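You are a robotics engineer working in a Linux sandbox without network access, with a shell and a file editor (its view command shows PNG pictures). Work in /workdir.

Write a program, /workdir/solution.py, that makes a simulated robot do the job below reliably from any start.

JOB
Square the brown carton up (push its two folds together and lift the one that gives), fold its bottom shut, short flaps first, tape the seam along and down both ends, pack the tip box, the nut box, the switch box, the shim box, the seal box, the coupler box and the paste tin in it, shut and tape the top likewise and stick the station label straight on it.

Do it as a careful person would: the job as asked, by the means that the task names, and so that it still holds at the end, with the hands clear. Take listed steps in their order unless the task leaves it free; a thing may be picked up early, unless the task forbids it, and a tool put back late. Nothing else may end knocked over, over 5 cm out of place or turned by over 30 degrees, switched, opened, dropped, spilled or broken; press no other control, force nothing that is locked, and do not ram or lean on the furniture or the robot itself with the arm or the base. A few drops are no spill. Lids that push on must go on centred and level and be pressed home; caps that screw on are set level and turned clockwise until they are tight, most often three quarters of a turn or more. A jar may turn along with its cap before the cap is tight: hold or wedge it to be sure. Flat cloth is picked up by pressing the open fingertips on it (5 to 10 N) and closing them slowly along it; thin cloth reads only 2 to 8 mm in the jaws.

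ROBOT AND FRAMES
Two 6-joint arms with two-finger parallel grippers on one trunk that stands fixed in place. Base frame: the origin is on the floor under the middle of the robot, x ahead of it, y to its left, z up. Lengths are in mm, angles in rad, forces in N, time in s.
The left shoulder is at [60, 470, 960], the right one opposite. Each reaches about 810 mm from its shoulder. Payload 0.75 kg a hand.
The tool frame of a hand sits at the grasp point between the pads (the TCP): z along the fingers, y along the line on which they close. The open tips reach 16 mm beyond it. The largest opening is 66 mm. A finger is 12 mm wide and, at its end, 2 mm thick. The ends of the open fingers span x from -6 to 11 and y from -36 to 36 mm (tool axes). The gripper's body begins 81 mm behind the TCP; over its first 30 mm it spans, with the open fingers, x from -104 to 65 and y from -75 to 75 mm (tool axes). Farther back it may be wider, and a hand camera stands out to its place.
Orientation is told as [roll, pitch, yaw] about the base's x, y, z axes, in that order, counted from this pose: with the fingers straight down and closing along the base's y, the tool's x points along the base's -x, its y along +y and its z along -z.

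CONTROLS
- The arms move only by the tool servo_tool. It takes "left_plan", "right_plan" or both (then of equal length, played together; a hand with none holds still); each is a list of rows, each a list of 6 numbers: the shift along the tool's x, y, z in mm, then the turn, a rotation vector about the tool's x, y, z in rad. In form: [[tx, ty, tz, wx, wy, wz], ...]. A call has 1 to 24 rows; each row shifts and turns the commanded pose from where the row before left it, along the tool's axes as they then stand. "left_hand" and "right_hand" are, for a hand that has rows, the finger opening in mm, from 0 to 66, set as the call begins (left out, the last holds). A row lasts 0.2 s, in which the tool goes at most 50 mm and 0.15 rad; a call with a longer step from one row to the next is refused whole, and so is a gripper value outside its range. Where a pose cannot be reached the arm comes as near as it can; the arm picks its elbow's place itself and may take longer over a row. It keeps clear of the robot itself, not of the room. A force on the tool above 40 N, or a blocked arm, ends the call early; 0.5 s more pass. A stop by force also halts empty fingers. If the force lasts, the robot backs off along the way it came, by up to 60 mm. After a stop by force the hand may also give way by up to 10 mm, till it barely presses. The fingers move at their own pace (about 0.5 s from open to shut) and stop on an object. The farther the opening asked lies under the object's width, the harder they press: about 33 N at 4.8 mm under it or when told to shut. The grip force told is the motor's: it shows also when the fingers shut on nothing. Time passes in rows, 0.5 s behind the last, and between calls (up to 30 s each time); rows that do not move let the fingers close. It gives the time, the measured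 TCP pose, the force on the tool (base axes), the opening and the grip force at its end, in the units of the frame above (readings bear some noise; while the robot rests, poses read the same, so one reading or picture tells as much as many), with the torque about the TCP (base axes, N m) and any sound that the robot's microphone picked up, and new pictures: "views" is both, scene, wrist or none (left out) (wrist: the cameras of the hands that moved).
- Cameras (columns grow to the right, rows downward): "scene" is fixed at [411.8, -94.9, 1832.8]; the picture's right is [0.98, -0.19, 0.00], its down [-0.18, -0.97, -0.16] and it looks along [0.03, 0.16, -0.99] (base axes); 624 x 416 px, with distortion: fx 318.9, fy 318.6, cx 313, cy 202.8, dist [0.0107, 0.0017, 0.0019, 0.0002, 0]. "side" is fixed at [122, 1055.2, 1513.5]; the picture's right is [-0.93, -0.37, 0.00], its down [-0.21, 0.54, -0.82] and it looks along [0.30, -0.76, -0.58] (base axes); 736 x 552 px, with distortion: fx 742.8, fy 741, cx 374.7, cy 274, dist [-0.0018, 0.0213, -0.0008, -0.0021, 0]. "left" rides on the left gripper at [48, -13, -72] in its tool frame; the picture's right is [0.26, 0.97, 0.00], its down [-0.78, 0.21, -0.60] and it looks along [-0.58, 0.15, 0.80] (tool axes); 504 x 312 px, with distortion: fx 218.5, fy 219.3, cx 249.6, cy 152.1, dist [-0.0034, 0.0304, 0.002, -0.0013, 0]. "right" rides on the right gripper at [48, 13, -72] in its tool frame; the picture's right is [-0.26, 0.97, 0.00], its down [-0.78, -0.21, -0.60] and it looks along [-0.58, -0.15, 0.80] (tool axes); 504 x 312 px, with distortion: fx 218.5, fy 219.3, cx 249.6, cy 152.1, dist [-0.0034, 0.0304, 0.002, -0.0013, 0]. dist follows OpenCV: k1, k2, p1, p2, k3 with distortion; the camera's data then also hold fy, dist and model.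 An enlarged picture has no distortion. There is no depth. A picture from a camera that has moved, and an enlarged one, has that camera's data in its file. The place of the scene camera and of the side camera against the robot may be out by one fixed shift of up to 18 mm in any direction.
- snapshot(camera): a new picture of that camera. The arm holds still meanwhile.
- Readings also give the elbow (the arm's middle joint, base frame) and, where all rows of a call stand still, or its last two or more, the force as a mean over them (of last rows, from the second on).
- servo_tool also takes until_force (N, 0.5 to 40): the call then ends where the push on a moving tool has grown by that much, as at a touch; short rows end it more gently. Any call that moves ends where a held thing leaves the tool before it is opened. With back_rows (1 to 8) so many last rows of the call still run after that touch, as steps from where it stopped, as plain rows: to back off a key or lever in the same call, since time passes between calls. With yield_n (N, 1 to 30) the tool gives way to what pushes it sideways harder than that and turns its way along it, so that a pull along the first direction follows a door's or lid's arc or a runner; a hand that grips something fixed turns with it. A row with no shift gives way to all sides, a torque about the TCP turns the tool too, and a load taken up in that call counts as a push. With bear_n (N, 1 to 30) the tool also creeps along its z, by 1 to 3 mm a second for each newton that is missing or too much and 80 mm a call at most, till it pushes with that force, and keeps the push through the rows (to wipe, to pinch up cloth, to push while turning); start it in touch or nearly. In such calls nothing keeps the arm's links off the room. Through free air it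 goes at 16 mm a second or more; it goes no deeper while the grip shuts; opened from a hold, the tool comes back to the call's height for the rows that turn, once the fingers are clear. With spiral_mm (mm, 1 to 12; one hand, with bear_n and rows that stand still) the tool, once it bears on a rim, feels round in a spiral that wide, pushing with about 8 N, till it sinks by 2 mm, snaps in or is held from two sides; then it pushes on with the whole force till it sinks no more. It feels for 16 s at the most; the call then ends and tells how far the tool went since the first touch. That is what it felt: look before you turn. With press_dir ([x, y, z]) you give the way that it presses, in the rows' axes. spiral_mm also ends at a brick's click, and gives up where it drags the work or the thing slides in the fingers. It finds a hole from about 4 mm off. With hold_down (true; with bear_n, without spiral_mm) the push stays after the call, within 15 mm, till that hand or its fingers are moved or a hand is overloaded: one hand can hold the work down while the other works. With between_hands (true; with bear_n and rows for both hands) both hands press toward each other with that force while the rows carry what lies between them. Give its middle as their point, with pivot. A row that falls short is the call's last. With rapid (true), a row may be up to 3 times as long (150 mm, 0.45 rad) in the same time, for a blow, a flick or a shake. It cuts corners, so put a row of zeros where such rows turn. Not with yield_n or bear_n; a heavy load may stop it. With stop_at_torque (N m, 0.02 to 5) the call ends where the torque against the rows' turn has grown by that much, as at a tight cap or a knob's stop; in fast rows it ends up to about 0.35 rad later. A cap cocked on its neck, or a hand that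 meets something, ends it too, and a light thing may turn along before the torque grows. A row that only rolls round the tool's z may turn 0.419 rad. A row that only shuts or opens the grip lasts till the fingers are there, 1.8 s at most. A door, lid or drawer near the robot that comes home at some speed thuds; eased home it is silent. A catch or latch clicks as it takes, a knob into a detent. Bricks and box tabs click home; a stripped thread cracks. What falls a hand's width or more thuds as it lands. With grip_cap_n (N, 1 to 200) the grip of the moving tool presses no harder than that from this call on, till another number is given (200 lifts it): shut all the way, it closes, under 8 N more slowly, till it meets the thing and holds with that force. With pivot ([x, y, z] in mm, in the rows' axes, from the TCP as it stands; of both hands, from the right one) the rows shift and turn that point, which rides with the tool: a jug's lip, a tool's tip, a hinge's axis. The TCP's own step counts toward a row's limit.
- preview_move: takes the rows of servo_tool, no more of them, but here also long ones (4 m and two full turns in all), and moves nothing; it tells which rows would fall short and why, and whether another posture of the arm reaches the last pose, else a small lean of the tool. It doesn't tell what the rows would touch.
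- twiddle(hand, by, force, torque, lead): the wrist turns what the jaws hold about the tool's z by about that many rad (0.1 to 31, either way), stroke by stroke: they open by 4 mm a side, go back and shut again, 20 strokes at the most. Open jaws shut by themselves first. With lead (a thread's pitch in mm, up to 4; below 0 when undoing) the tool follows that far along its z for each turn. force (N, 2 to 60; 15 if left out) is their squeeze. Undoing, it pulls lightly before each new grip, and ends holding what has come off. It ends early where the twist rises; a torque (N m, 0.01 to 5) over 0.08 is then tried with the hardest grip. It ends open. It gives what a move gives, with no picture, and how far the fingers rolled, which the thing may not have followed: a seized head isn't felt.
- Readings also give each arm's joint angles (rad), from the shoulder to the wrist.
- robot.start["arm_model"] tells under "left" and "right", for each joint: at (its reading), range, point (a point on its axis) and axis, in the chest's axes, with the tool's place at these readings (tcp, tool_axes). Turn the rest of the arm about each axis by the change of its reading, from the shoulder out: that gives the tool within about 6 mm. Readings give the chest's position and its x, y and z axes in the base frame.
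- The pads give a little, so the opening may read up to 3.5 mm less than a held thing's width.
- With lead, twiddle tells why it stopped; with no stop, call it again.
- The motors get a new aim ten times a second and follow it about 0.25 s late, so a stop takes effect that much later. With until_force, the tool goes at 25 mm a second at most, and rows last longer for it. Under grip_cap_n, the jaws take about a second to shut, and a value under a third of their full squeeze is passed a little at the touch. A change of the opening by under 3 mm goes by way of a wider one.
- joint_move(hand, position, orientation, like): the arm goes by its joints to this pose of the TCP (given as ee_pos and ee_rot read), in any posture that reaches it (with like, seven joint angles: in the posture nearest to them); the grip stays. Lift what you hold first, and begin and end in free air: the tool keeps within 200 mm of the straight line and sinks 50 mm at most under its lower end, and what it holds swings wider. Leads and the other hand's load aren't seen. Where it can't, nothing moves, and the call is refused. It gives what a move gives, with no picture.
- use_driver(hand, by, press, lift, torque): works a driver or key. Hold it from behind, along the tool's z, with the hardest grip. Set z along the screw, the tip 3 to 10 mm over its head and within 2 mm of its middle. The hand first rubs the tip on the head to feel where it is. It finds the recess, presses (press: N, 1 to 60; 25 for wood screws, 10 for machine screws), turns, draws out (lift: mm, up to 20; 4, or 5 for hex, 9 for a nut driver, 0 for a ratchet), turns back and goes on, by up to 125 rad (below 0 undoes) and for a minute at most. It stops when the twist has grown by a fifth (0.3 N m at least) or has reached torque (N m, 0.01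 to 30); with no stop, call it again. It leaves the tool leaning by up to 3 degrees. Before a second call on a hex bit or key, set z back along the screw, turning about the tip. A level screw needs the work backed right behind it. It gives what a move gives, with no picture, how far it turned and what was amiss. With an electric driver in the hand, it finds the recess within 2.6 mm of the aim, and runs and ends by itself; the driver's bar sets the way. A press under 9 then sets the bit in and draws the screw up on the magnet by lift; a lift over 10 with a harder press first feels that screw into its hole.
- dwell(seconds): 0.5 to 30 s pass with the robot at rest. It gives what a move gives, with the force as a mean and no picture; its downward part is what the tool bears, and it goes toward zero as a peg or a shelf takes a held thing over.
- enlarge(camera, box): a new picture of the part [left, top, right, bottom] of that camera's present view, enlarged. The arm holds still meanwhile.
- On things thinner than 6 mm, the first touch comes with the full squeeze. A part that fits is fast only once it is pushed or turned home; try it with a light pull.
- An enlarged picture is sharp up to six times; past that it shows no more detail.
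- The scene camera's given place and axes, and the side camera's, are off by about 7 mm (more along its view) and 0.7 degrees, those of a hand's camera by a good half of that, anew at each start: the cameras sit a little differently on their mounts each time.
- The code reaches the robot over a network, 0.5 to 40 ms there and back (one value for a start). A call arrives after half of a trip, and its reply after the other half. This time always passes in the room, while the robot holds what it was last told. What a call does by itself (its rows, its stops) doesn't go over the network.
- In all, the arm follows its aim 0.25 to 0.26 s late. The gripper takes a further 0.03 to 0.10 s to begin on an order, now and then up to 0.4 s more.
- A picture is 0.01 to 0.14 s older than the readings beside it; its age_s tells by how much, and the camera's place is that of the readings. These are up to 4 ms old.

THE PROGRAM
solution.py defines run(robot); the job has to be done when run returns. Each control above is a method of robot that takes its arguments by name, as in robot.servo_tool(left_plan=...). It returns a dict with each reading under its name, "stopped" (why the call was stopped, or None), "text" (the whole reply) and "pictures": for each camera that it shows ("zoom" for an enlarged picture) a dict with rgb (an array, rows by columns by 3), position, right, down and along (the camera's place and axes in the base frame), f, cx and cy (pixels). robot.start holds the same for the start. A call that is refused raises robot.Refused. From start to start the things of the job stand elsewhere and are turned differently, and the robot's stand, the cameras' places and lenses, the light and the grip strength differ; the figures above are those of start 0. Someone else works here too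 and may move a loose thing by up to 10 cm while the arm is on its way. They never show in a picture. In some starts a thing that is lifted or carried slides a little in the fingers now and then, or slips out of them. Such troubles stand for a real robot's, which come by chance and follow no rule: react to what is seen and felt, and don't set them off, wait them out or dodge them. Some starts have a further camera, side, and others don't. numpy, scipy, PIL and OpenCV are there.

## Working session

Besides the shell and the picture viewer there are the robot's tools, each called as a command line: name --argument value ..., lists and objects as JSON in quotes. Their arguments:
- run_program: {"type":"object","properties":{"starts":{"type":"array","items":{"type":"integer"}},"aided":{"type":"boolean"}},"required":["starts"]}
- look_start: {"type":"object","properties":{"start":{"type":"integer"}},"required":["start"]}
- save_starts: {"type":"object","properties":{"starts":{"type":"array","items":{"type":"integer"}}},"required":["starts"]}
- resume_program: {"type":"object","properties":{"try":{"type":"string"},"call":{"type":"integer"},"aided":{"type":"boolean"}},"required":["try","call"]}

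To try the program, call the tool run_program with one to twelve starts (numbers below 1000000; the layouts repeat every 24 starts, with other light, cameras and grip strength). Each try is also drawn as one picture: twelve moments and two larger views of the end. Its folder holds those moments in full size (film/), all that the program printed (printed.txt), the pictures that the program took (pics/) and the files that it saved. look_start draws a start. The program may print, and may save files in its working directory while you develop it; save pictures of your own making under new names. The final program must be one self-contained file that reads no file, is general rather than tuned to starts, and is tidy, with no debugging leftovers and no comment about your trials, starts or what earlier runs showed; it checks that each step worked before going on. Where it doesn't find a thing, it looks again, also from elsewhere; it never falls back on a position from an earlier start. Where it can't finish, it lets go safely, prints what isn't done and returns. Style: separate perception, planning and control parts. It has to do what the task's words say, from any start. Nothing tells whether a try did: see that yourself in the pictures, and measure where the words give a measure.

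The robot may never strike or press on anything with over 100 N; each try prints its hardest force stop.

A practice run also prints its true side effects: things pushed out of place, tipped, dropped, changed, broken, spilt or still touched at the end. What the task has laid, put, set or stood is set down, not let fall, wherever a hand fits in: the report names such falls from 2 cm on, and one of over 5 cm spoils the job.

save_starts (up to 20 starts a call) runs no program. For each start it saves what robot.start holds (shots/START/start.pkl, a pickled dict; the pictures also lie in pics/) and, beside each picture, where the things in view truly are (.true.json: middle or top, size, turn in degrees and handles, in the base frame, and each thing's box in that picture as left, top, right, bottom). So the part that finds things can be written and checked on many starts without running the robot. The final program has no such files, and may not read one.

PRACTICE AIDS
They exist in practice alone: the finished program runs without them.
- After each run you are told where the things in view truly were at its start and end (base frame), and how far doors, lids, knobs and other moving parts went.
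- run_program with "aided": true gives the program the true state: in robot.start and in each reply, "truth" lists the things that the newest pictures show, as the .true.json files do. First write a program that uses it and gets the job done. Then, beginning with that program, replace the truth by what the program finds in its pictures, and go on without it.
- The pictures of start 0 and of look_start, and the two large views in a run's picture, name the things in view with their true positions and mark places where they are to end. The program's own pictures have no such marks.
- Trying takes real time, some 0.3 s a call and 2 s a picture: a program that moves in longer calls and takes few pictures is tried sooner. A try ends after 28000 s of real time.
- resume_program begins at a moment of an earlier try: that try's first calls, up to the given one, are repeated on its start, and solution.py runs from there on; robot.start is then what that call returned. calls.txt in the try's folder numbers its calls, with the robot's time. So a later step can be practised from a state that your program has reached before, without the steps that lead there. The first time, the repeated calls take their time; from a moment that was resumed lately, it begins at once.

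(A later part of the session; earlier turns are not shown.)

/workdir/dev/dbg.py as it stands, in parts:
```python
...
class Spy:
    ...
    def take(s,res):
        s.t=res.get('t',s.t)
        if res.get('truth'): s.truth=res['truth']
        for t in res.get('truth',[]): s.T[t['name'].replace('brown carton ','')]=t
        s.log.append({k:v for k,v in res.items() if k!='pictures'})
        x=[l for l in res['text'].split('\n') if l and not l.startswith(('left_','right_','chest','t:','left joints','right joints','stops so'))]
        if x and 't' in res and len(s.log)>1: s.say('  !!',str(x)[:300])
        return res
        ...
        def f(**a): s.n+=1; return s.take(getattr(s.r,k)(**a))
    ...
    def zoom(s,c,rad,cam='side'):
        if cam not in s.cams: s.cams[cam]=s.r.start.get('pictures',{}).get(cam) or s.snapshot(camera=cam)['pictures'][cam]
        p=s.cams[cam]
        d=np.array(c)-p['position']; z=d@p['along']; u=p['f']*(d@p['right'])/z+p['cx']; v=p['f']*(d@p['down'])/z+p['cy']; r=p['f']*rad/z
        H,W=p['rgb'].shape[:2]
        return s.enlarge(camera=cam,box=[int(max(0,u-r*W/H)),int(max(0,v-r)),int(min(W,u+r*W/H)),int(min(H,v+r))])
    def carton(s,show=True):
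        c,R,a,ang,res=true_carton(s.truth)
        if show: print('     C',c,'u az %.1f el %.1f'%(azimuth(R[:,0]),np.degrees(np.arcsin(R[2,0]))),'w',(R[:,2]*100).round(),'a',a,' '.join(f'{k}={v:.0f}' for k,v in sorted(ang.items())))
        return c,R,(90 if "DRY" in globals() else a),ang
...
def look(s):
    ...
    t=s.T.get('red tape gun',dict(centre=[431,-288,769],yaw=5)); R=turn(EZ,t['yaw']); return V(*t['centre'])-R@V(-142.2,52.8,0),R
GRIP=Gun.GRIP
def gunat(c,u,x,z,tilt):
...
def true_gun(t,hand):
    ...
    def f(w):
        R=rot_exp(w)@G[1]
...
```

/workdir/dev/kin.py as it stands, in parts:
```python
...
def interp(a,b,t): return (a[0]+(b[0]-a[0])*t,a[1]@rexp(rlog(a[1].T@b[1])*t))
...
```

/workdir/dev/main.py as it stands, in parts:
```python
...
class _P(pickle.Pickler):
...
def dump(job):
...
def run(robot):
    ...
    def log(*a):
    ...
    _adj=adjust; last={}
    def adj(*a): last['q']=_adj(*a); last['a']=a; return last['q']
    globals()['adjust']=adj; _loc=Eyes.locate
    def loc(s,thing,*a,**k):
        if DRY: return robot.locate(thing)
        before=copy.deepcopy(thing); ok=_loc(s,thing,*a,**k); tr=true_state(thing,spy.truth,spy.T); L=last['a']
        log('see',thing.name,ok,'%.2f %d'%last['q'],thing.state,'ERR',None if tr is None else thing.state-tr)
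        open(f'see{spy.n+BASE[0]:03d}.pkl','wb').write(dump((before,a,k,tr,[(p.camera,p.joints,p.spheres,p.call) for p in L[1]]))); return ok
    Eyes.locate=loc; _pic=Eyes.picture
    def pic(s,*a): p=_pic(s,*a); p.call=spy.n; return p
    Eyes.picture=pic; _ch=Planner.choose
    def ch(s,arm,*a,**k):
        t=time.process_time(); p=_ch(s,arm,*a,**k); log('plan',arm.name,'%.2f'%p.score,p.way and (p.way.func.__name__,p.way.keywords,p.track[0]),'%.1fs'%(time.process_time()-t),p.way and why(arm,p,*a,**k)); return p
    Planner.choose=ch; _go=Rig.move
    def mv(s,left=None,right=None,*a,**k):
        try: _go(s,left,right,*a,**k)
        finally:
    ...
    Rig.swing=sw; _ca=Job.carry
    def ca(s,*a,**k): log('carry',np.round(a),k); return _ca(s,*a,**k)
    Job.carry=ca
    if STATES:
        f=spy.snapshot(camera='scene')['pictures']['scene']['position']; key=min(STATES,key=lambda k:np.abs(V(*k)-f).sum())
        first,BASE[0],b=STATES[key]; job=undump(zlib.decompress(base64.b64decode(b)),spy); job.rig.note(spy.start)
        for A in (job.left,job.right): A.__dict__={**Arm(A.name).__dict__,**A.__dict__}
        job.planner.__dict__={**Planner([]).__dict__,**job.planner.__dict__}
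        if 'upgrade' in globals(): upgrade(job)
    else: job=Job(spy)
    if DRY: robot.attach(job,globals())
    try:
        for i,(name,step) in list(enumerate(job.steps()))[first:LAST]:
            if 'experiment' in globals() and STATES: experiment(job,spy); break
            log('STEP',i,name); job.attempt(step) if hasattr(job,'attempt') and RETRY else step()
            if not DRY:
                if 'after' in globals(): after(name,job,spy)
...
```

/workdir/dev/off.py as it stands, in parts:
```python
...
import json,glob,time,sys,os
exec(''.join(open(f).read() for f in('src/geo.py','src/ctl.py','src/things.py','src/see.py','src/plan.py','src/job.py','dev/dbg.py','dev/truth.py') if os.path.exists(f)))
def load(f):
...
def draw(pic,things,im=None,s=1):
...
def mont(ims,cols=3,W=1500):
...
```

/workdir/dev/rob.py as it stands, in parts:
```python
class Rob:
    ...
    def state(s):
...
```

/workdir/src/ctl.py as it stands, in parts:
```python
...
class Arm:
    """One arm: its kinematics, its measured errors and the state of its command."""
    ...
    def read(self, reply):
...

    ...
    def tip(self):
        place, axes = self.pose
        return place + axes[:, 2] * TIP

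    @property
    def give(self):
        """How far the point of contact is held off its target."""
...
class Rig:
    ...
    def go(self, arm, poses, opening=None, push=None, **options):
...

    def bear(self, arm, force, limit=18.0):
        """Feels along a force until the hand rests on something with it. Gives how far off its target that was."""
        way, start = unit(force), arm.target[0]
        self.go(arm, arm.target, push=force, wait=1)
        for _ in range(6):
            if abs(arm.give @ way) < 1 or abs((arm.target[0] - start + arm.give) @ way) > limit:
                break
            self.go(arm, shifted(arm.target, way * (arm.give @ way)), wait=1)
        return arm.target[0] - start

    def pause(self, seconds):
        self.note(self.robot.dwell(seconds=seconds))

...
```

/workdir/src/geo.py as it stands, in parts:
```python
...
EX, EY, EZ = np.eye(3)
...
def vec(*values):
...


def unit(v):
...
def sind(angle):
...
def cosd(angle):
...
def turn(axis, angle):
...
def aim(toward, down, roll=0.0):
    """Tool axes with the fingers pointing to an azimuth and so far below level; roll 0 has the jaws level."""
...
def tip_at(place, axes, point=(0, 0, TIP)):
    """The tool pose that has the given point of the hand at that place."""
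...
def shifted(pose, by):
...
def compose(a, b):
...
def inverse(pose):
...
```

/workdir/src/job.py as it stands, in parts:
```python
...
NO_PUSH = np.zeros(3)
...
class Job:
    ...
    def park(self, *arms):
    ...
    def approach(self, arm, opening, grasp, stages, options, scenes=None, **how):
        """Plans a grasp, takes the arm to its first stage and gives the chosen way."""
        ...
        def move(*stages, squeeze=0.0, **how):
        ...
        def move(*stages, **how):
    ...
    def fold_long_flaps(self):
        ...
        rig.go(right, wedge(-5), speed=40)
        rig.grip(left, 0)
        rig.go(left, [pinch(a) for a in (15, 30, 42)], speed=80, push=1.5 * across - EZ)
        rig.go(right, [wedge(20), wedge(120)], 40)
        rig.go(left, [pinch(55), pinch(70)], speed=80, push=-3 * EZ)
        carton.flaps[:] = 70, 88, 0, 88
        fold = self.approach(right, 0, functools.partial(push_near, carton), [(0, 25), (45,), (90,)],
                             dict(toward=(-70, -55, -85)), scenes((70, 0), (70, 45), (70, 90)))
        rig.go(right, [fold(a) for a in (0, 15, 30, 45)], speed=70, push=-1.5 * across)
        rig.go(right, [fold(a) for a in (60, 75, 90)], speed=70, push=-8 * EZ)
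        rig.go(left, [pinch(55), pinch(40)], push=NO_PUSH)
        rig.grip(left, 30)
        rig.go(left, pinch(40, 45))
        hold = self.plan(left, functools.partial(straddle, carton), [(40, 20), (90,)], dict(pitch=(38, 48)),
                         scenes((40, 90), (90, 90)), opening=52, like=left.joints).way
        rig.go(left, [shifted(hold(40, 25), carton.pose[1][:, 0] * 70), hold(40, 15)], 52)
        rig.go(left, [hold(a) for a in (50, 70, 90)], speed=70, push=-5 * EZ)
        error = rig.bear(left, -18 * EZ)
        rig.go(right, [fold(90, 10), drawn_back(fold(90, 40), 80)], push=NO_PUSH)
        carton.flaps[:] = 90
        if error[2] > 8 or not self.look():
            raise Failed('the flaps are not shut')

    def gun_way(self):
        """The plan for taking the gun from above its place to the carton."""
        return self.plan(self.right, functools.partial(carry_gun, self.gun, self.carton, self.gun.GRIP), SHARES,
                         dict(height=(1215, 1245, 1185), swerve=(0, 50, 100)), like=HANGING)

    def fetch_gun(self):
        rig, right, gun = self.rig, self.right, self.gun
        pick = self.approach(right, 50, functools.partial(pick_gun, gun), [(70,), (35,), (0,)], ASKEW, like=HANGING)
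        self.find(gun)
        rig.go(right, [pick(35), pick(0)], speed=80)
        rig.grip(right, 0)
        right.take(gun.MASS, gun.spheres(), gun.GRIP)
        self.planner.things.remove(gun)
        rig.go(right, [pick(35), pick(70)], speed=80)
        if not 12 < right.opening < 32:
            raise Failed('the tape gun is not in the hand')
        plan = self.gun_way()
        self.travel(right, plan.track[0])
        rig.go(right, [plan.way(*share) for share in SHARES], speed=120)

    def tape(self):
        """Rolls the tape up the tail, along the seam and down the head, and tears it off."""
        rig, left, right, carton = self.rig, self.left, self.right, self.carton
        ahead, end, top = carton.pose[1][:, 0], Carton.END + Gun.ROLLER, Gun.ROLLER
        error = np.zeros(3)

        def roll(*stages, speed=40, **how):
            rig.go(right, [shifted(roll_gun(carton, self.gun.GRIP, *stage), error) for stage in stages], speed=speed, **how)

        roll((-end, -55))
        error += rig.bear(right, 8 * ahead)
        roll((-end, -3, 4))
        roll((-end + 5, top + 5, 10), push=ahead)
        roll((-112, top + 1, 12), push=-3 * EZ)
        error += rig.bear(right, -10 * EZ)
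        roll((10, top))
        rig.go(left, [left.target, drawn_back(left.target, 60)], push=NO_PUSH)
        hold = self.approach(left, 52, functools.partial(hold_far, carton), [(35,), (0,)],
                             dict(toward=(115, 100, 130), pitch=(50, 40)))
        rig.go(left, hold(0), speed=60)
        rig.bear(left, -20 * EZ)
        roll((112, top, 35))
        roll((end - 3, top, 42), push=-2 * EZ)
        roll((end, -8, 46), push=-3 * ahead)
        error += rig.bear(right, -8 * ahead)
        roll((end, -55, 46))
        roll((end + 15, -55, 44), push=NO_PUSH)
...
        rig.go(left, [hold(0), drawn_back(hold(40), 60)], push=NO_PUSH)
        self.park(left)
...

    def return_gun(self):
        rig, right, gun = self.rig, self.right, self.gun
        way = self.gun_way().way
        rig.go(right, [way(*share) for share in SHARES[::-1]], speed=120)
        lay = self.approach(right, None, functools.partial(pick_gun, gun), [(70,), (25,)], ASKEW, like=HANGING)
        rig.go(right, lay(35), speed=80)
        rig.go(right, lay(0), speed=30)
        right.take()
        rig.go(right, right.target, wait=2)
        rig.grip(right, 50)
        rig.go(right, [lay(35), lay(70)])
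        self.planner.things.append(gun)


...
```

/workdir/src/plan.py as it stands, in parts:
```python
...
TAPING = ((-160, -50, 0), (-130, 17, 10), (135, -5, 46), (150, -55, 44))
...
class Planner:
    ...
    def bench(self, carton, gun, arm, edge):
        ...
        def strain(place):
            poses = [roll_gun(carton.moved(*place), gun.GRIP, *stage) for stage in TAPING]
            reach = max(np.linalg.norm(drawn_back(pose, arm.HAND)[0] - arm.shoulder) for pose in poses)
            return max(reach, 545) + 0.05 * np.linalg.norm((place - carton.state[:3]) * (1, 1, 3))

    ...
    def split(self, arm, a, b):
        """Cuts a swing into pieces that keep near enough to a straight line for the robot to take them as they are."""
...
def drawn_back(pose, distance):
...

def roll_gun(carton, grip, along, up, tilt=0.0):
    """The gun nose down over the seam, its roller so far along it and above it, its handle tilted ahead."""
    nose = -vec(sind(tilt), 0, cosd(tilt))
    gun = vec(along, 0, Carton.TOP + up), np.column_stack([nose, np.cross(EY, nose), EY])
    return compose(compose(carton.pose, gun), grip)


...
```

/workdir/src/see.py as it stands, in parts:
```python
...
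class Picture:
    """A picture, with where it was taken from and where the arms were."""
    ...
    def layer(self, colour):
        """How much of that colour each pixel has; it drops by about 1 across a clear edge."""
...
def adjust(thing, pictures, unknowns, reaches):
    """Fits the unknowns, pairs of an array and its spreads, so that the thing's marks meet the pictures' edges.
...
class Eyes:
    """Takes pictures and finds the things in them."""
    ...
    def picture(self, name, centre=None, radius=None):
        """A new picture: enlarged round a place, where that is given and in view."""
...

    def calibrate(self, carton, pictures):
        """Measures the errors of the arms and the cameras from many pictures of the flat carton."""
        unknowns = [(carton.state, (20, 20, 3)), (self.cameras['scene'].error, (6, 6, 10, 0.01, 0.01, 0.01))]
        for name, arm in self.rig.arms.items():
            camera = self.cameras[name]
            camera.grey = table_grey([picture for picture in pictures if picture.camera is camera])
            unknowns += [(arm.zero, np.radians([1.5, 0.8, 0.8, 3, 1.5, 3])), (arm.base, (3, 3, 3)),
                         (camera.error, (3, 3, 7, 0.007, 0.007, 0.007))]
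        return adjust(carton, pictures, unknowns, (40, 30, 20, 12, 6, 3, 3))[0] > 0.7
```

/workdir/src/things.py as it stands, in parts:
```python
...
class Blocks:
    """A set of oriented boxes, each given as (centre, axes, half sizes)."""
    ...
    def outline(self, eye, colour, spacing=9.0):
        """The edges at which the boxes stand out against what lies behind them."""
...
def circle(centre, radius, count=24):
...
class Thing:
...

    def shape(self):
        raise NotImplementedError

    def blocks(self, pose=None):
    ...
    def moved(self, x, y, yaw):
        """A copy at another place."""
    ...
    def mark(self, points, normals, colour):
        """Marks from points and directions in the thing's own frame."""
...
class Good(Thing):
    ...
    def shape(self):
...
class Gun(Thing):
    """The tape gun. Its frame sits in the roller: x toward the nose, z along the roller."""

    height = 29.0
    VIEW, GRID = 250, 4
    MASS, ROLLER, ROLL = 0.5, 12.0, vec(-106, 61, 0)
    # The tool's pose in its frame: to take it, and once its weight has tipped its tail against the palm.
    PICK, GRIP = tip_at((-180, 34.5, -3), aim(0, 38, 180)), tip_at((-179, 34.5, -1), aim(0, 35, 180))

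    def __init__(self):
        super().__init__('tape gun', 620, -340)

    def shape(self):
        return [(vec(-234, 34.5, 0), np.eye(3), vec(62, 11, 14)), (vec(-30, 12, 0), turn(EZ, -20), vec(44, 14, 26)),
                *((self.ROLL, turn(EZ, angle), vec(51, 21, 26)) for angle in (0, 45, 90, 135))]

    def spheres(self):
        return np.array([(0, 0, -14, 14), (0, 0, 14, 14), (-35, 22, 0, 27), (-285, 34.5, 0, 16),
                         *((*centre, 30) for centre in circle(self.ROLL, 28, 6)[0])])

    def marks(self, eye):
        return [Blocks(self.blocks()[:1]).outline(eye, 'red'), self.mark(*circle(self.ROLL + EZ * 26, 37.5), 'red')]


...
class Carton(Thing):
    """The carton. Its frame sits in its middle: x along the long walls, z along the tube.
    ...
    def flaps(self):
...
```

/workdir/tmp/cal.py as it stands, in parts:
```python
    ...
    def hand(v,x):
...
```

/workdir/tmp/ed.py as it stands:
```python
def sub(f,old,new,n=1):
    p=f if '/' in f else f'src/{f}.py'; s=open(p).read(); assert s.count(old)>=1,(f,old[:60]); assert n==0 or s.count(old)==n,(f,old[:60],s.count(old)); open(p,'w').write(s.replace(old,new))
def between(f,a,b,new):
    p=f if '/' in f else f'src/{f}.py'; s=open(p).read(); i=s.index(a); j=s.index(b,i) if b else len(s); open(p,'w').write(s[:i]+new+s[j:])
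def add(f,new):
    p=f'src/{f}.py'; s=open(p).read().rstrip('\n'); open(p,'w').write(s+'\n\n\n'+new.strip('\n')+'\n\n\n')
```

```bash
cd /workdir && cat sh; ls runs/048_start13/pics | grep png | tr '\n' ' '; cat > pv <<'E'
#!/usr/bin/env python3
# pv run cols n1 n2 ... : montage of a run's pictures
import sys,glob,cv2,numpy as np
r,c,*ns=sys.argv[1:]; c=int(c); W=1440//c; H=W*2//3
ims=[cv2.imread(f) for n in ns for f in sorted(glob.glob(f'runs/{r}*/pics/{n}*.png'))]
M=np.zeros((-(-len(ims)//c)*H,c*W,3),'u1')
for k,i in enumerate(ims):
    s=min(W/i.shape[1],H/i.shape[0]); i=cv2.resize(i,(int(i.shape[1]*s),int(i.shape[0]*s)),interpolation=cv2.INTER_AREA); M[k//c*H:k//c*H+i.shape[0],k%c*W:k%c*W+i.shape[1]]=i
cv2.imwrite('tmp/a.png',M)
E
chmod +x pv; ./pv 048 3 '20[0-6]_[rlz]' '18[5-8]_z'
```

```text
#!/bin/bash
# montage of the last run's pictures: sh [glob] [cols]
R=$(ls -dt runs/* | head -1); date +%H:%M; echo $R
python3 tmp/mont.py tmp/a.png ${2:-3} $(ls $R/pics/${1:-*}.png | grep -v /000_ | tail -n ${3:-6})
170_scene.png 175_zoom.png 184_zoom.png 196_zoom.png 197_zoom.png 198_zoom.png 220_zoom.png 221_side.png 222_zoom.png 227_zoom.png 238_right.png 239_left.png 240_scene.png 241_zoom.png 242_zoom.png 274_right.png 275_zoom.png 289_zoom.png 291_zoom.png 292_zoom.png Traceback (most recent call last):
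  File "/workdir/./pv", line 9, in <module>
    cv2.imwrite('tmp/a.png',M)
    ~~~~~~~~~~~^^^^^^^^^^^^^^^
cv2.error: OpenCV(4.12.0) /io/opencv/modules/imgcodecs/src/loadsave.cpp:1146: error: (-215:Assertion failed) !_img.empty() in function 'imwrite'
```

View /workdir/tmp/a.png

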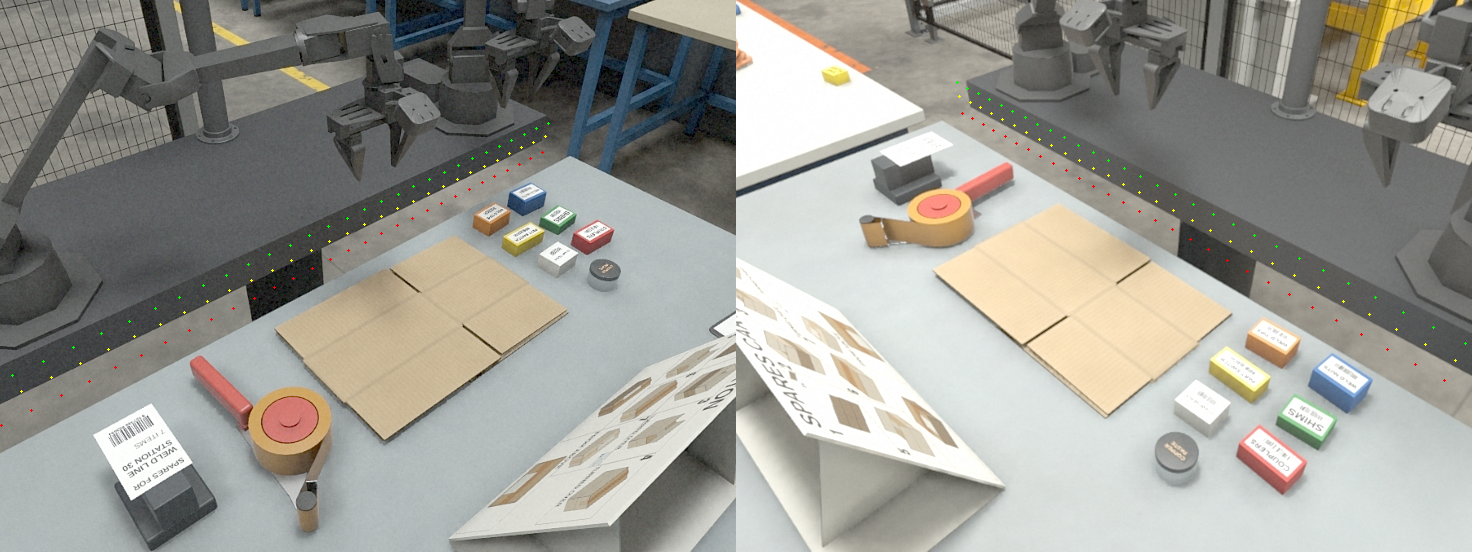

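```bash
cd /workdir && ./pv 048 3 238 239 241
```

```text
(no output)
```

View /workdir/tmp/a.png

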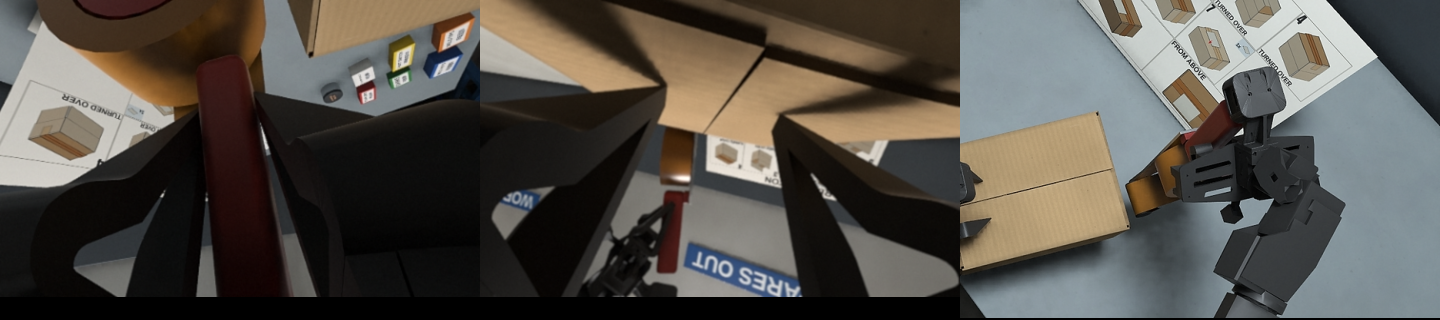

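```bash
cd /workdir && python3 - <<'E'
exec(open('tmp/ed.py').read())
between('things',"    # The tool's pose in its frame: to take","    def shape(self):\n        return [(vec(-234",'''    HOLD = (-178, 34.5, -3, 38, 0)      # the fingertips' place on it, the hand's pitch and its yaw

    def __init__(self):
        super().__init__('tape gun', 620, -340)
        self.hold, self.arm = vec(*self.HOLD), None

    @property
    def grip(self):
        return tip_at(self.hold[:3], aim(self.hold[4], self.hold[3], 180))

    @property
    def home(self):
        return super().pose

    @property
    def pose(self):
        return compose(self.arm.pose, inverse(self.grip)) if self.arm else self.home

''')
sub('things','''        return [Blocks(self.blocks()[:1]).outline(eye, 'red'), self.mark(*circle(self.ROLL + EZ * 26, 37.5), 'red')]
''','''        place, axes = self.pose
        handle = Blocks(self.blocks()[:1]).outline(eye, 'red', 6)
        hub = self.mark(*circle(self.ROLL + EZ * 26, 37.5), 'red')
        return [handle, hub] if unit(eye - place) @ axes[:, 2] > 0.3 else [handle]
''')
sub('see','''    def calibrate(self''','''    def measure_hold(self, gun):
        """Measures how the tape gun sits in the hand. Tells whether it was seen there."""
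        before = gun.hold.copy()
        pictures = [self.picture(name, gun.blocks()[0][0], 130) for name in ('scene', 'left')] + [self.picture('right')]
        share, count = adjust(gun, pictures, [(gun.hold, (8, 2, 3, 5, 1))], (30, 20, 12, 6, 4, 3))
        if share > 0.35 and count >= 20:
            return True
        gun.hold[:] = before
        return False

    def calibrate(self''')
between('ctl','    def bear(self','    def pause(self','''    def bear(self, arm, newtons):
        """Presses a hand down until it reads that force."""
        for _ in range(4):
            if arm.force[2] < newtons - 2:
                self.go(arm, shifted(arm.target, -EZ), push=arm.push - EZ * min(newtons - arm.force[2], 14), wait=2)

''')
between('plan','def roll_gun',None,'''def roll_gun(carton, gun, along, up, tilt=0.0):
    """The gun nose down over the seam, its roller so far along it and above it, its handle tilted ahead.

    It is canted a little, so that pressing seats its tail in the palm.
    """
    nose = -vec(sind(tilt), 0, cosd(tilt))
    axes = np.column_stack([nose, np.cross(EY, nose), EY]) @ turn(EY, 1)
    return compose(compose(carton.pose, (vec(along, 0, Carton.TOP + up), axes)), gun.grip)


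def pick_gun(gun, up, *, askew):
    """Jaws on the gun's handle, at its place on the table."""
    spot = gun.hold[:3] + vec(max(0, up - 35) / 2, 0, up)
    return compose(gun.home, tip_at(spot, aim(askew, max(gun.hold[3], gun.HOLD[3]), 180)))


def carry_gun(gun, carton, share, *, height, swerve):
    """The gun between its place and the carton. The jaws stay level, and its weight keeps its tail in the palm."""
    first, last = (drawn_back(pose, Arm.HAND)[0] for pose in (compose(gun.home, gun.grip),
                                                             roll_gun(carton, gun, *TAPING[0])))
    wrist = last + (first + (90, -swerve, 0) - last) * (1 - share ** vec(1, 2, 1))
    wrist[2] = np.interp(share, (0.7, 1), (height, last[2]))
    yaw, pitch = np.interp(share, (0, 0.8), (-20, carton.state[2] - 270)), np.interp(share, (0.6, 1), (55, 90))
    return tip_at(wrist, turn(EZ, yaw) @ turn(EY, pitch) @ gun.grip[1], -EZ * Arm.HAND)


''')
sub('plan','roll_gun(carton.moved(*place), gun.GRIP,','roll_gun(carton.moved(*place), gun,')
sub('job','self.gun, self.carton, self.gun.GRIP)','self.gun, self.carton)')
sub('job','''        right.take(gun.MASS, gun.spheres(), gun.GRIP)
''','''        right.take(gun.MASS, gun.spheres(), gun.grip)
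        gun.arm = right
''')
sub('job','''        self.planner.things.append(gun)''','''        gun.hold[:], gun.arm = gun.HOLD, None
        self.planner.things.append(gun)''')
sub('job','''        rig.go(right, [fold(a) for a in (0, 15, 30, 45)], speed=70, push=-1.5 * across)
        rig.go(right, [fold(a) for a in (60, 75, 90)], speed=70, push=-8 * EZ)
''','''        rig.go(right, fold(0))
        rig.move([left.target] * 3, [fold(a) for a in (15, 30, 45)], speed=70,
                 push=dict(left=2 * across - 3 * EZ, right=-1.5 * across))
        rig.move([left.target] * 3, [fold(a) for a in (60, 75, 90)], speed=70, push=dict(left=-3 * EZ, right=-8 * EZ))
''')
sub('job','''        rig.go(left, [hold(a) for a in (50, 70, 90)], speed=70, push=-5 * EZ)
        error = rig.bear(left, -18 * EZ)
''','''        carton.flaps[:] = 40, 90, 90, 90
        self.look(flaps=(6, 0, 0, 0))
        rig.go(left, [hold(a) for a in (50, 70, 90)], speed=70, push=-5 * EZ)
        rig.bear(left, 24)
''')
sub('job','error[2] > 8 or not self.look()','left.pose[0][2] - hold(90)[0][2] > 8 or not self.look()')
between('job','        error = np.zeros(3)\n','    def return_gun','''
        def roll(*stages, speed=40, **how):
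            rig.go(right, [roll_gun(carton, self.gun, *stage) for stage in stages], speed=speed, **how)

        self.eyes.measure_hold(self.gun)
        roll((-end, -55))
        roll((-end + 1, -55), push=8 * ahead, wait=2)
        roll((-end + 1, -3, 4))
        roll((-end, top + 8, 10), push=NO_PUSH)
        roll((-113, top + 8, 12), (-113, top, 12))
        roll((-113, top - 2, 12), push=-9 * EZ, wait=2)
        roll((10, top))
        rig.go(left, [left.target, drawn_back(left.target, 60)], push=NO_PUSH)
        hold = self.approach(left, 52, functools.partial(hold_far, carton), [(35,), (0,)],
                             dict(toward=(115, 100, 130), pitch=(50, 40)))
        rig.go(left, hold(0), speed=60)
        rig.bear(left, 24)
        roll((115, top, 35))
        roll((end - 5, top, 42), push=-2 * EZ)
        roll((end, -8, 46), push=-2 * ahead)
        roll((end - 1, -9, 46), push=-8 * ahead, wait=2)
        roll((end - 1, -55, 46))
        roll((end + 15, -55, 44), push=NO_PUSH)
        roll((end + 90, -45, 20), (end + 70, 35, 10), speed=90)
        rig.go(left, [hold(0), drawn_back(hold(40), 60)], push=NO_PUSH)
        self.park(left)
        roll((-165, 35, 20), TAPING[0], speed=120)

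''')
sub('dev/main.py',"    Eyes.locate=loc;","""    _mh=Eyes.measure_hold
    def mh(s,gun):
        if DRY: return True
        h0=gun.hold.copy(); ok=_mh(s,gun); h=compose(inverse(true_gun(spy.T['red tape gun'],gun.arm.pose)),gun.arm.pose)
        log('hold',ok,'%.2f %d'%last['q'],gun.hold,'true',h[0]+h[1][:,2]*16,'%.1f'%np.degrees(np.arcsin(-h[1][2,2])),'roller err',compose(h,inverse(gun.grip))[0])
        open(f'hold{spy.n+BASE[0]:03d}.pkl','wb').write(dump((gun,h0,h,[(p.camera,p.joints,p.spheres,p.call) for p in last['a'][1]]))); return ok
    Eyes.measure_hold=mh
    Eyes.locate=loc;""")
sub('dev/main.py',"        if 'upgrade' in","        job.gun.__dict__={**Gun().__dict__,**job.gun.__dict__}\n        if 'upgrade' in")
sub('dev/dbg.py','GRIP=Gun.GRIP','GRIP=Gun().grip')
E
cat > dev/h1.py <<'E'
def upgrade(job): job.rig.bear(job.left,24)
def after(name,job,spy):
    if 'taping' in name or 'back' in name: spy.zoom(job.carton.pose[0]+EZ*40,190)
E
./mk; ./dry 13 | tail -c 100; ./mk h1.py runs/048_start13:6
```

```text
IL 5 folding the long flaps Failed('the flaps are not shut') line ['fold_long_flaps:1461'] call 132
runs/048_start13 call 188
```

resume_program --try "048_start13" --call 188 --aided true

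```text
start 13: the program ran to its end; ended at 377 s after 54 calls; force stops 0; side effects: none; picture: runs/049_start13/film.png
truly, at the start (base frame, mm): brown carton middle [413.0, 105.0, 742.0], turned -90.0 degrees; tip box middle [298.0, 305.0, 756.0], turned -87.0 degrees; brown carton inside top [368.0, 105.0, 828.0], turned -90.0 degrees; nut box middle [298.0, 410.0, 758.0], turned -94.0 degrees; switch box middle [378.0, 305.0, 754.0], turned -92.0 degrees; shim box middle [378.0, 410.0, 751.0], turned -85.0 degrees; seal box middle [458.0, 305.0, 755.0], turned -88.0 degrees; coupler box middle [458.0, 410.0, 755.0], turned -93.0 degrees; paste tin middle [538.0, 330.0, 757.0], turned -90.0 degrees; station label middle [403.0, -445.0, 815.0], turned -90.0 degrees; brown carton back bottom flap middle [319.0, -65.0, 752.0], turned to 0.0 degrees (shut 90.0, open 0.0); brown carton front bottom flap middle [319.0, 105.0, 742.0], turned to 0.0 degrees (shut 90.0, open 0.0); brown carton left bottom flap middle [323.0, 140.0, 749.0], turned to 0.0 degrees (shut 90.0, open 0.0); brown carton back wall middle [413.0, -65.0, 752.0], turned to 178.0 degrees (shut 90.0, open 0.0); brown carton left wall middle [413.0, 140.0, 749.0], turned to 2.0 degrees (shut 90.0, open 0.0); brown carton back top flap middle [507.0, -65.0, 752.0], turned to 0.0 degrees (shut 90.0, open 0.0)
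truly, at the end (base frame, mm): brown carton middle [349.0, -145.0, 876.0], turned -22.0 degrees; tip box middle [298.0, 305.0, 756.0], turned -87.0 degrees; brown carton inside top [381.0, -65.0, 921.0], turned -22.0 degrees; nut box middle [298.0, 410.0, 758.0], turned -94.0 degrees; switch box middle [378.0, 305.0, 754.0], turned -92.0 degrees; shim box middle [378.0, 410.0, 751.0], turned -85.0 degrees; seal box middle [458.0, 305.0, 755.0], turned -88.0 degrees; coupler box middle [458.0, 410.0, 755.0], turned -93.0 degrees; paste tin middle [538.0, 330.0, 757.0], turned -90.0 degrees; station label middle [403.0, -445.0, 815.0], turned -90.0 degrees; red tape gun middle [416.0, -317.0, 769.0], turned 17.0 degrees; label feeder middle [429.0, -445.0, 777.0], turned -90.0 degrees; brown carton front top flap middle [349.0, -145.0, 783.0], turned to 0.6 degrees (shut 90.0, open 0.0); brown carton right top flap middle [496.0, -112.0, 787.0], turned to -0.0 degrees (shut 90.0, open 0.0); brown carton front bottom flap middle [365.0, -105.0, 927.0], turned to 90.2 degrees (shut 90.0, open 0.0); brown carton right wall middle [496.0, -112.0, 876.0], turned to 88.4 degrees (shut 90.0, open 0.0)
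truly, parts that move: brown carton back bottom flap turns from 90 (shut) to 0 (open) degrees: 0 at the start, 0 to 90.3 on the way, 90.3 at the end; brown carton front bottom flap turns from 90 (shut) to 0 (open) degrees: 0 at the start, 0 to 90.3 on the way, 90.2 at the end; brown carton left bottom flap turns from 90 (shut) to 0 (open) degrees: 0 at the start, 0 to 92.6 on the way, 90 at the end; brown carton back wall turns from 90 (shut) to 0 (open) degrees: 178 at the start, 91.6 to 178 on the way, 91.6 at the end; brown carton left wall turns from 90 (shut) to 0 (open) degrees: 2 at the start, 2 to 89.5 on the way, 88.4 at the end; brown carton back top flap turns from 90 (shut) to 0 (open) degrees: 0 at the start, 0 to 0 on the way, 0 at the end; brown carton right bottom flap turns from 90 (shut) to 0 (open) degrees: 79.7 at the start, 79.5 to 92 on the way, 90 at the end; brown carton right wall turns from 90 (shut) to 0 (open) degrees: 89.5 at the start, 87.7 to 89.5 on the way, 88.4 at the end
FAIL 8 putting the gun back Failed('a move ended early (stopped in row 3 (right hand): the held thing left the tool; the commanded pose is now the measured one)') line ['return_gun:1522', 'go:319', 'mv:1707'] call 239
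```

```bash
cd /workdir && ./dl 049_start13 150 300 200 | sed 's/ 90 90 90 _\]//'
```

```text
[190 283s] mv l [317 -47 935] give [0 -2 1] F [1 -5 21] g52 C [382 -71 158 92 0 -2 90 90 90 90]
[191 285s] mv l [317 -47 935] give [0 -2 2] F [1 -3 31] g52 C [382 -71 158 92 0 -2 90 90 90 90]
[191 285s] STEP 6 fetching the tape gun
[191 285s] plan right 0.82 ('pick_gun', {'askew': 0}, ([0.7, 0.2, 2.5, -2.2, 0.6, 0.5])) 0.0s slack 0.52 q3@3/6 step 0.11 room (8, 2, 'sph44@[235 -307 765]')
[192 286s] mv r [366 -151 1027] give [2 1 3] F [4 2 -2] g50 C [382 -71 158 92 0 -2 90 90 90 90]
[194 290s] see tape gun True 0.86 30 [574.8 -326.4 4.9] ERR [-2.5 1.8 0.1]
[195 292s] mv r [393 -308 765] give [-1 -1 -1] F [-2 -2 5] g50 C [382 -71 158 92 0 -1
[196 294s] mv r [394 -307 766] give [-1 0 0] F [-4 -3 4] g22 C [382 -71 158 92 0 -1
[197 296s] mv r [412 -305 834] give [0 1 -2] F [-1 0 -12] g22 C [382 -71 158 92 0 -1
[197 296s] roller [294.7 -156.7 -91.9] tilt -89 cant 57.3 skew 0.2 hold [-181.5 34.8 -3.7] 37.7 Fw 0.5
[197 296s] plan right 0.93 ('carry_gun', {'height': 1215, 'swerve': 50}, ([0.4, 0.3, 2 , 0 , 1.4, -2.5])) 0.1s slack 0.49 q3@25/26 step 0.09 room (13, 7, 'sph51@[477 -214 851]')
[201 307s] mv r [557 -151 1053] give [2 1 0] F [-14 -6 -9] g22 C [382 -71 158 92 0 -1
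[201 307s] roller [-159.6 7.9 -56] tilt -1 cant 0.3 skew 0.3 hold [-180.8 30.2 -1.3] 37.6 Fw 0.4
[202 308s] STEP 7 taping the bottom
[205 308s] hold True 0.40 29 [-187.2 35.4 0.7 37 0.5] true [-180.8 30.2 -1.3] 37.6 roller err [6.6 -3.8 -4.2]
[206 310s] mv r [534 -141 1059] give [0 0 -2] F [16 7 0] g22 C [382 -71 158 92 0 -1
[206 310s] roller [-132.7 4.4 -48.6] tilt -1 cant -1.1 skew 1.7 hold [-179.6 31.1 -1.8] 37.4 Fw 0.3
[207 312s] !! ['heard: rip']
[207 312s] mv r [528 -134 1058] give [-4 4 -3] F [18 6 -1] g22 C [382 -71 158 92 0 -1
[207 312s] roller [-132.9 2.7 -52.1] tilt 1 cant 0.9 skew -1.5 hold [-181 30.8 -1.3] 37.7 Fw 5.1
[208 314s] !! ['heard: rip, rip']
[208 314s] mv r [506 -120 1121] give [-13 17 5] F [4 0 -5] g22 C [382 -71 158 92 0 -1
[208 314s] roller [-121.4 -6.2 9.7] tilt 6 cant -1.9 skew -3.1 hold [-180.2 30.5 -1] 37.4 Fw 3.4
[209 316s] mv r [504 -129 1136] give [-1 0 -4] F [9 5 -3] g22 C [382 -70 158 92 0 -1
[209 316s] roller [-137.4 6 24.1] tilt 10 cant -1.1 skew 0.4 hold [-180.3 30.5 -1.4] 37.4 Fw 0.7
[210 317s] mv r [477 -117 1129] give [-1 2 -3] F [12 9 3] g22 C [382 -70 158 92 0 -1
[210 317s] roller [-112.3 3.8 16.5] tilt 12 cant -1.1 skew 0.5 hold [-181 31 0.5] 37.8 Fw 0.6
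[211 319s] mv r [475 -118 1123] give [-4 -2 -6] F [3 2 0] g22 C [382 -70 158 92 0 -1
[211 319s] roller [-112.3 6.7 12.3] tilt 12 cant 0.9 skew 1.4 hold [-179.9 31.3 0.6] 37.4 Fw 0.6
[212 322s] !! ['heard: rip']
[212 322s] mv r [401 -86 1120] give [-1 -3 -8] F [8 6 0] g22 C [382 -70 158 92 0 -1
[212 322s] roller [6.6 7.6 11.1] tilt 0 cant 0.1 skew 1.6 hold [-180.1 30.4 0.6] 37.7 Fw 0.9
[213 324s] mv l [274 -26 969] give [0 -1 -2] F [1 -10 -3] g52 C [382 -71 158 92 0 -1
[213 324s] plan left 0.98 ('hold_far', {'toward': 115, 'pitch': 50}, ([0.8, 0.4, 1.4, 0.6, 0.9, -1])) 0.0s slack 0.75 q2@3/4 step 0.04 room (19, 1, 'sph13@[356 16 957]')
[217 330s] mv l [394 -9 934] give [0 0 1] F [0 2 5] g52 C [383 -69 158 92 0 -2 90 90 90 90]
[218 332s] mv l [393 -10 935] give [0 -1 3] F [2 -2 12] g52 C [383 -70 158 92 0 -2 90 90 90 90]
[219 334s] mv l [394 -9 934] give [1 0 3] F [8 -8 23] g52 C [383 -68 158 92 0 -2 90 90 90 90]
[220 338s] !! ['heard: rip, rip']
[221 341s] !! ['heard: rip']
[221 341s] mv r [195 -1 1105] give [-7 -1 -11] F [1 -7 -6] g22 C [383 -68 158 92 0 -2 90 90 90 90]
[221 341s] roller [123.7 11.2 9.3] tilt 34 cant 0.1 skew 0.0 hold [-180.9 31.7 -1.3] 37.5 Fw 1.4
[222 343s] mv r [163 14 1099] give [-5 2 -7] F [2 -10 -7] g22 C [383 -68 158 92 0 -2 90 90 90 90]
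[222 343s] roller [139.5 6.9 14.4] tilt 41 cant -1.1 skew 0.1 hold [-180.7 30.2 -1] 37.4 Fw 1.6
[223 344s] mv r [154 18 1074] give [2 -2 -3] F [-1 0 -1] g22 C [383 -68 158 92 0 -2 90 90 90 90]
[223 344s] roller [137.2 7.3 -3.5] tilt 46 cant -1.0 skew 0.4 hold [-181.1 31.7 -1] 37.2 Fw 0.5
[224 346s] mv r [161 16 1072] give [7 -4 -6] F [-6 10 -3] g22 C [383 -67 158 92 0 -2 90 90 90 90]
[224 346s] roller [137.7 7.9 -10.7] tilt 43 cant -2.0 skew 2.8 hold [-180.7 30.9 0.9] 37.6 Fw -3.9
[225 348s] !! ['heard: snap, rip']
[225 348s] mv r [163 15 1027] give [8 -6 -4] F [-4 -2 -3] g22 C [383 -67 158 92 0 -2 90 90 90 90]
[225 348s] roller [137 7 -56.3] tilt 42 cant -2.1 skew 2.2 hold [-181.1 31.3 -1.4] 36.9 Fw -4.5
[226 349s] mv r [138 26 1032] give [-4 2 -2] F [1 -8 -6] g22 C [383 -67 158 92 0 -2 90 90 90 90]
[226 349s] roller [169.4 4.9 -54.1] tilt 40 cant -1.1 skew -1.0 hold [-180.2 30.6 -1.9] 36.8 Fw 0.3
[227 353s] !! ['heard: snap']
[227 353s] mv r [187 4 1159] give [-2 4 5] F [0 2 -8] g22 C [383 -67 158 92 0 -2 90 90 90 90]
[227 353s] roller [218.6 3.5 49.2] tilt 7 cant -2.1 skew 0.1 hold [-178.9 30.9 -1] 37.1 Fw 0.4
[228 355s] mv l [392 28 1020] give [1 -1 0] F [2 -2 -4] g52 C [384 -66 158 92 0 -2 90 90 90 90]
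[230 362s] mv r [557 -151 1065] give [0 0 -1] F [-14 -5 -9] g22 C [384 -66 158 92 0 -2 90 _ 90 90]
[230 362s] roller [-151.3 7.1 -41.4] tilt -3 cant -2.0 skew 0.8 hold [-180.4 31 -1.1] 36.7 Fw 0.1
[233 363s] STEP 8 putting the gun back
[233 363s] plan right 0.93 ('carry_gun', {'height': 1215, 'swerve': 0}, ([0.5, 0.2, 2 , 0 , 1.4, -2.3])) 0.0s slack 0.46 q3@25/26 step 0.08 room (9, 7, 'sph51@[475 -211 856]')
[235 370s] mv r [296 -320 999] give [-2 -1 -1] F [6 4 -2] g22 C [382 -65 158 90 0 -2 _ 90 90 90]
[235 370s] roller [124.2 -304 -76.8] tilt -33 cant 31.2 skew 47.9 hold [-181.9 33.8 -7.6] 35.3 Fw 1.4
[235 370s] plan right 0.98 ('pick_gun', {'askew': 0}, ([0.7, 0.2, 2.6, -2.2, 0.6, 0.5])) 0.0s slack 0.50 q3@3/4 step 0.14 room (19, 1, 'sph46@[216 -309 806]')
[238 375s] mv r [387 -305 807] give [2 2 4] F [1 2 3] g0 C [384 -66 158 92 0 -2 _ _ 90 90]
[238 375s] roller [268 -172.8 -152.5] tilt -92 cant 57.3 skew -2.0 hold [-164.8 71.3 37.4] 39.5 Fw 0.4
[239 376s] !! ['stopped in row 3 (right hand): the held thing left the tool; the commanded pose is now the measured one']
[239 376s] mv r [386 -306 798] give [0 0 0] F [1 1 -8] g0 C [384 -66 158 92 0 -2 _ _ 90 90]
[239 376s] roller [268.7 -171.6 -159.4] tilt -90 cant 57.3 skew 0.0 hold [-167.6 71.6 28.9] 37.7 Fw 0.5
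[239 376s] Traceback (most recent call last):
 File "solution.py", line 1733, in run
 log('STEP',i,name); job.attempt(step) if hasattr(job,'attempt') and RETRY else step()
 ~~~~^^
 File "solution.py", line 1522, in return_gun
 rig.go(right, lay(0), speed=30)
 ~~~~~~^^^^^^^^^^^^^^^^^^^^^^^^^
 File "solution.py", line 319, in go
 self.move(**{arm.name: poses}, **options)
 ~~~~~~~~~^^^^^^^^^^^^^^^^^^^^^^^^^^^^^^^^
 File "solution.py", line 1707, in mv
 try: _go(s,left,right,*a,**k)
 ~~~^^^^^^^^^^^^^^^^^^^^^
 File "solution.py", line 303, in move
 self.check(self.note(self.robot.servo_tool(**plans, **options)))
 ~~~~~~~~~~^^^^^^^^^^^^^^^^^^^^^^^^^^^^^^^^^^^^^^^^^^^^^^^^^^^^^^
 File "solution.py", line 268, in check
 raise Failed(f"a move ended early ({reply['stopped'] or 'out of reach'})")
<run_path>.Failed: a move ended early (stopped in row 3 (right hand): the held thing left the tool; the commanded pose is now the measured one)
```

```bash
cd /workdir && ls runs/049_start13/pics | grep png | tr '\n' ' '; ./pv 049 2 '27?_z' '28?_z' && python3 - <<'E'
exec(open('dev/off.py').read())
np.set_printoptions(precision=2)
A=Arm('right')
for r in pickle.load(open('runs/049_start13/log.pkl','rb'))[-10:]:
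    if 'left_ee_pos' in r:
        A.read(r); g=[t for t in r['truth'] if 'gun' in t['name']]; print(r['t'],A.joints,A.tip.round(),A.force,A.opening,r['right_grip_force'],g and (g[0]['centre'],g[0]['tilt'],g[0]['yaw']))
E
```

```text
226_scene.png 231_zoom.png 241_zoom.png 242_zoom.png 243_right.png 272_side.png 273_zoom.png 282_zoom.png 283_scene.png 284_zoom.png 362.9 [ 0.42  0.46  1.    0.47  1.16 -0.85] [ 563. -149. 1066.] [-12.5  -5.4  -9.3] 21.9 32.4 ([576.0, -158.0, 1026.0], 92, 124.0)
366.3 [ 0.44  0.07  1.63  0.03  1.4  -1.41] [ 408. -301.  998.] [10.2  5.  -1.5] 21.7 32.8 ([429.0, -322.0, 968.0], 56, -79.0)
369.6 [ 0.55 -0.23  1.97  0.02  1.4  -2.28] [ 302. -317.  999.] [ 5.6  3.6 -2.4] 21.7 33.2 ([329.0, -313.0, 969.0], 57, -23.0)
370.6 [ 0.55 -0.35  1.97  0.03  1.41 -2.29] [ 294. -321. 1034.] [ 5.3  3.7 -2.2] 21.7 33.1 ([324.0, -315.0, 1006.0], 53, -15.0)
373.9 [ 0.72  0.16  2.57 -2.17  0.56 -0.49] [ 394. -304.  830.] [ 1.2  0.7 -0.2] 21.7 33.2 ([441.0, -286.0, 834.0], 6, 5.0)
375.4 [ 0.77  0.28  2.61 -2.29  0.69 -0.28] [ 380. -304.  803.] [0.9 1.7 3.3] 0.0 24.8 ([415.0, -317.0, 771.0], 2, 17.0)
376.5 [ 0.77  0.33  2.61 -2.33  0.72 -0.24] [ 379. -305.  793.] [ 1.   1.3 -7.7] 0.0 25.7 ([416.0, -317.0, 769.0], 0, 17.0)
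```

View /workdir/tmp/a.png

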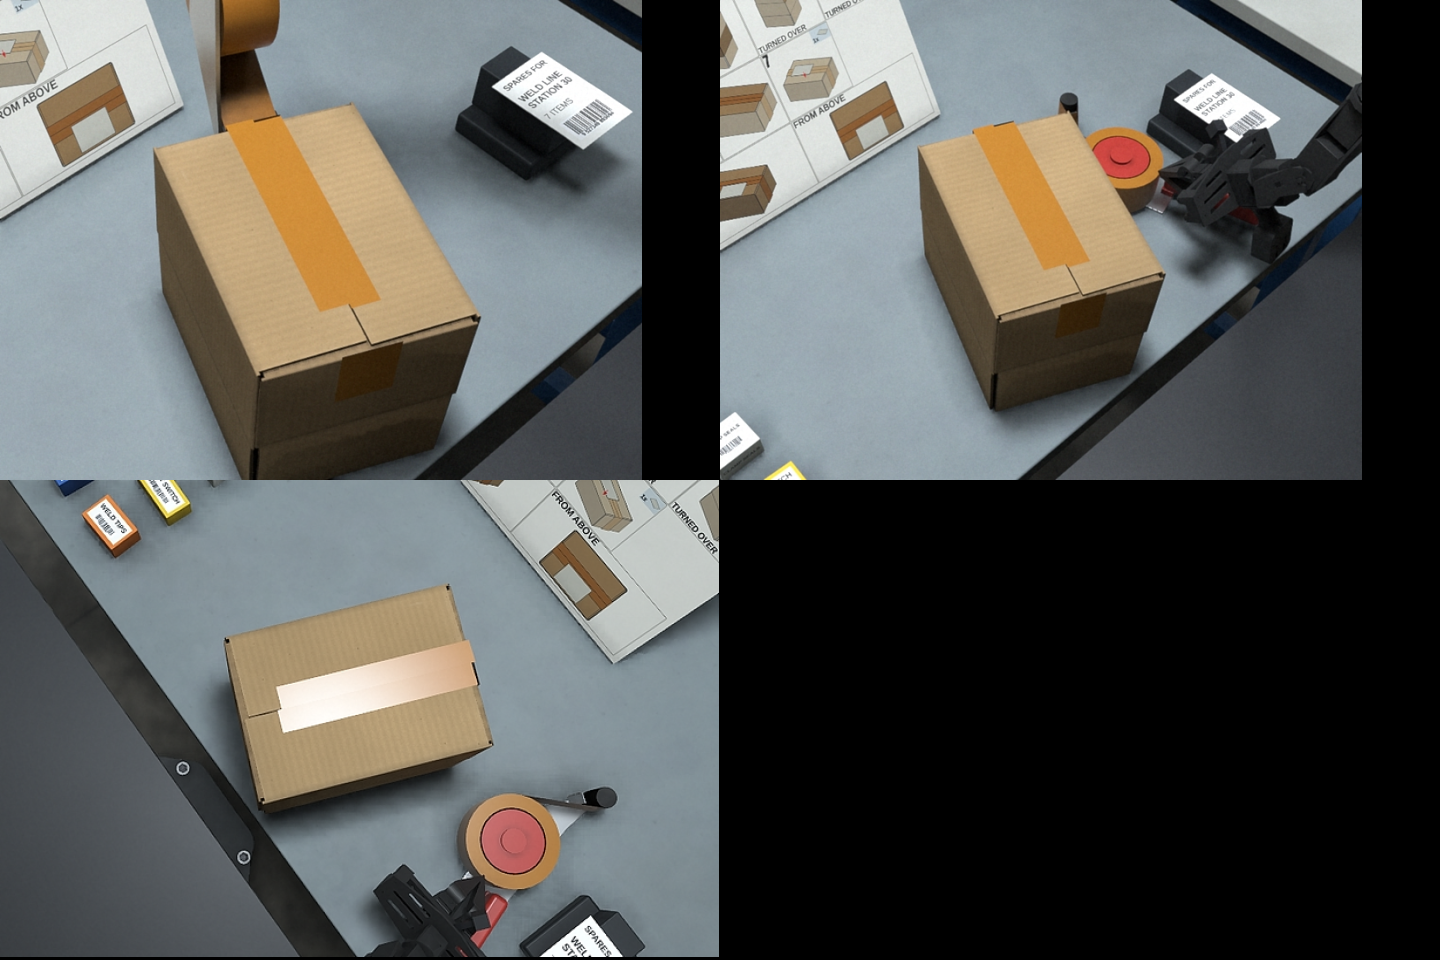

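```bash
cd /workdir && cat >> dev/off.py <<'E'
import io
def undump(f):
    u=pickle.Unpickler(open(f,'rb')); u.persistent_load=lambda k: None if k=='spy' else np.zeros(k) if isinstance(k,tuple) else globals()[k]; return u.load()
def pics_of(run,entries):
    "rebuild Pictures: the k-th picture call of the log is the k-th file"
    fs=sorted(f for f in glob.glob(run+'/pics/*.png') if '/000_' not in f); fs.sort(key=lambda f:int(f.split('/')[-1].split('_')[0]))
    num={int(f.split('/')[-1].split('_')[0]):f for f in fs}; off=min(num)-(1 if glob.glob(run+'/pics/000_*')==[] else min(num))
    if off and entries[0][3]+off not in num: off-=1
    out=[]
    for cam,j,sp,call in entries:
        p=Picture(cam,load(num[call+off][:-4])); p.joints,p.spheres=j,sp; out.append(p)
    return out
E
python3 - <<'E'
exec(open('dev/off.py').read())
gun,h0,h,E=undump(glob.glob('runs/049_start13/hold*.pkl')[0]); print([e[3] for e in E]); P=pics_of('runs/049_start13',E)
for sel in ([0],[1],[2],[0,1],[0,1,2]):
    gun.hold[:]=h0; print(sel,adjust(gun,[P[i] for i in sel],[(gun.hold,(8,2,3,5,1))],(30,20,12,6,4,3)),gun.hold,compose(h,inverse(gun.grip))[0])
gun.hold[:]=-180.8,33,-1.3,37.6,0
mont([draw(p,[gun],s=2) for p in P]+[cv2.resize(np.dstack([p.layer('red')*255]*3).astype('u1'),None,fx=2,fy=2) for p in P])
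E
```

```text
[15, 16, 17]Traceback (most recent call last):
  File "<stdin>", line 2, in <module>
  File "<string>", line 29, in pics_of
KeyError: 239
```

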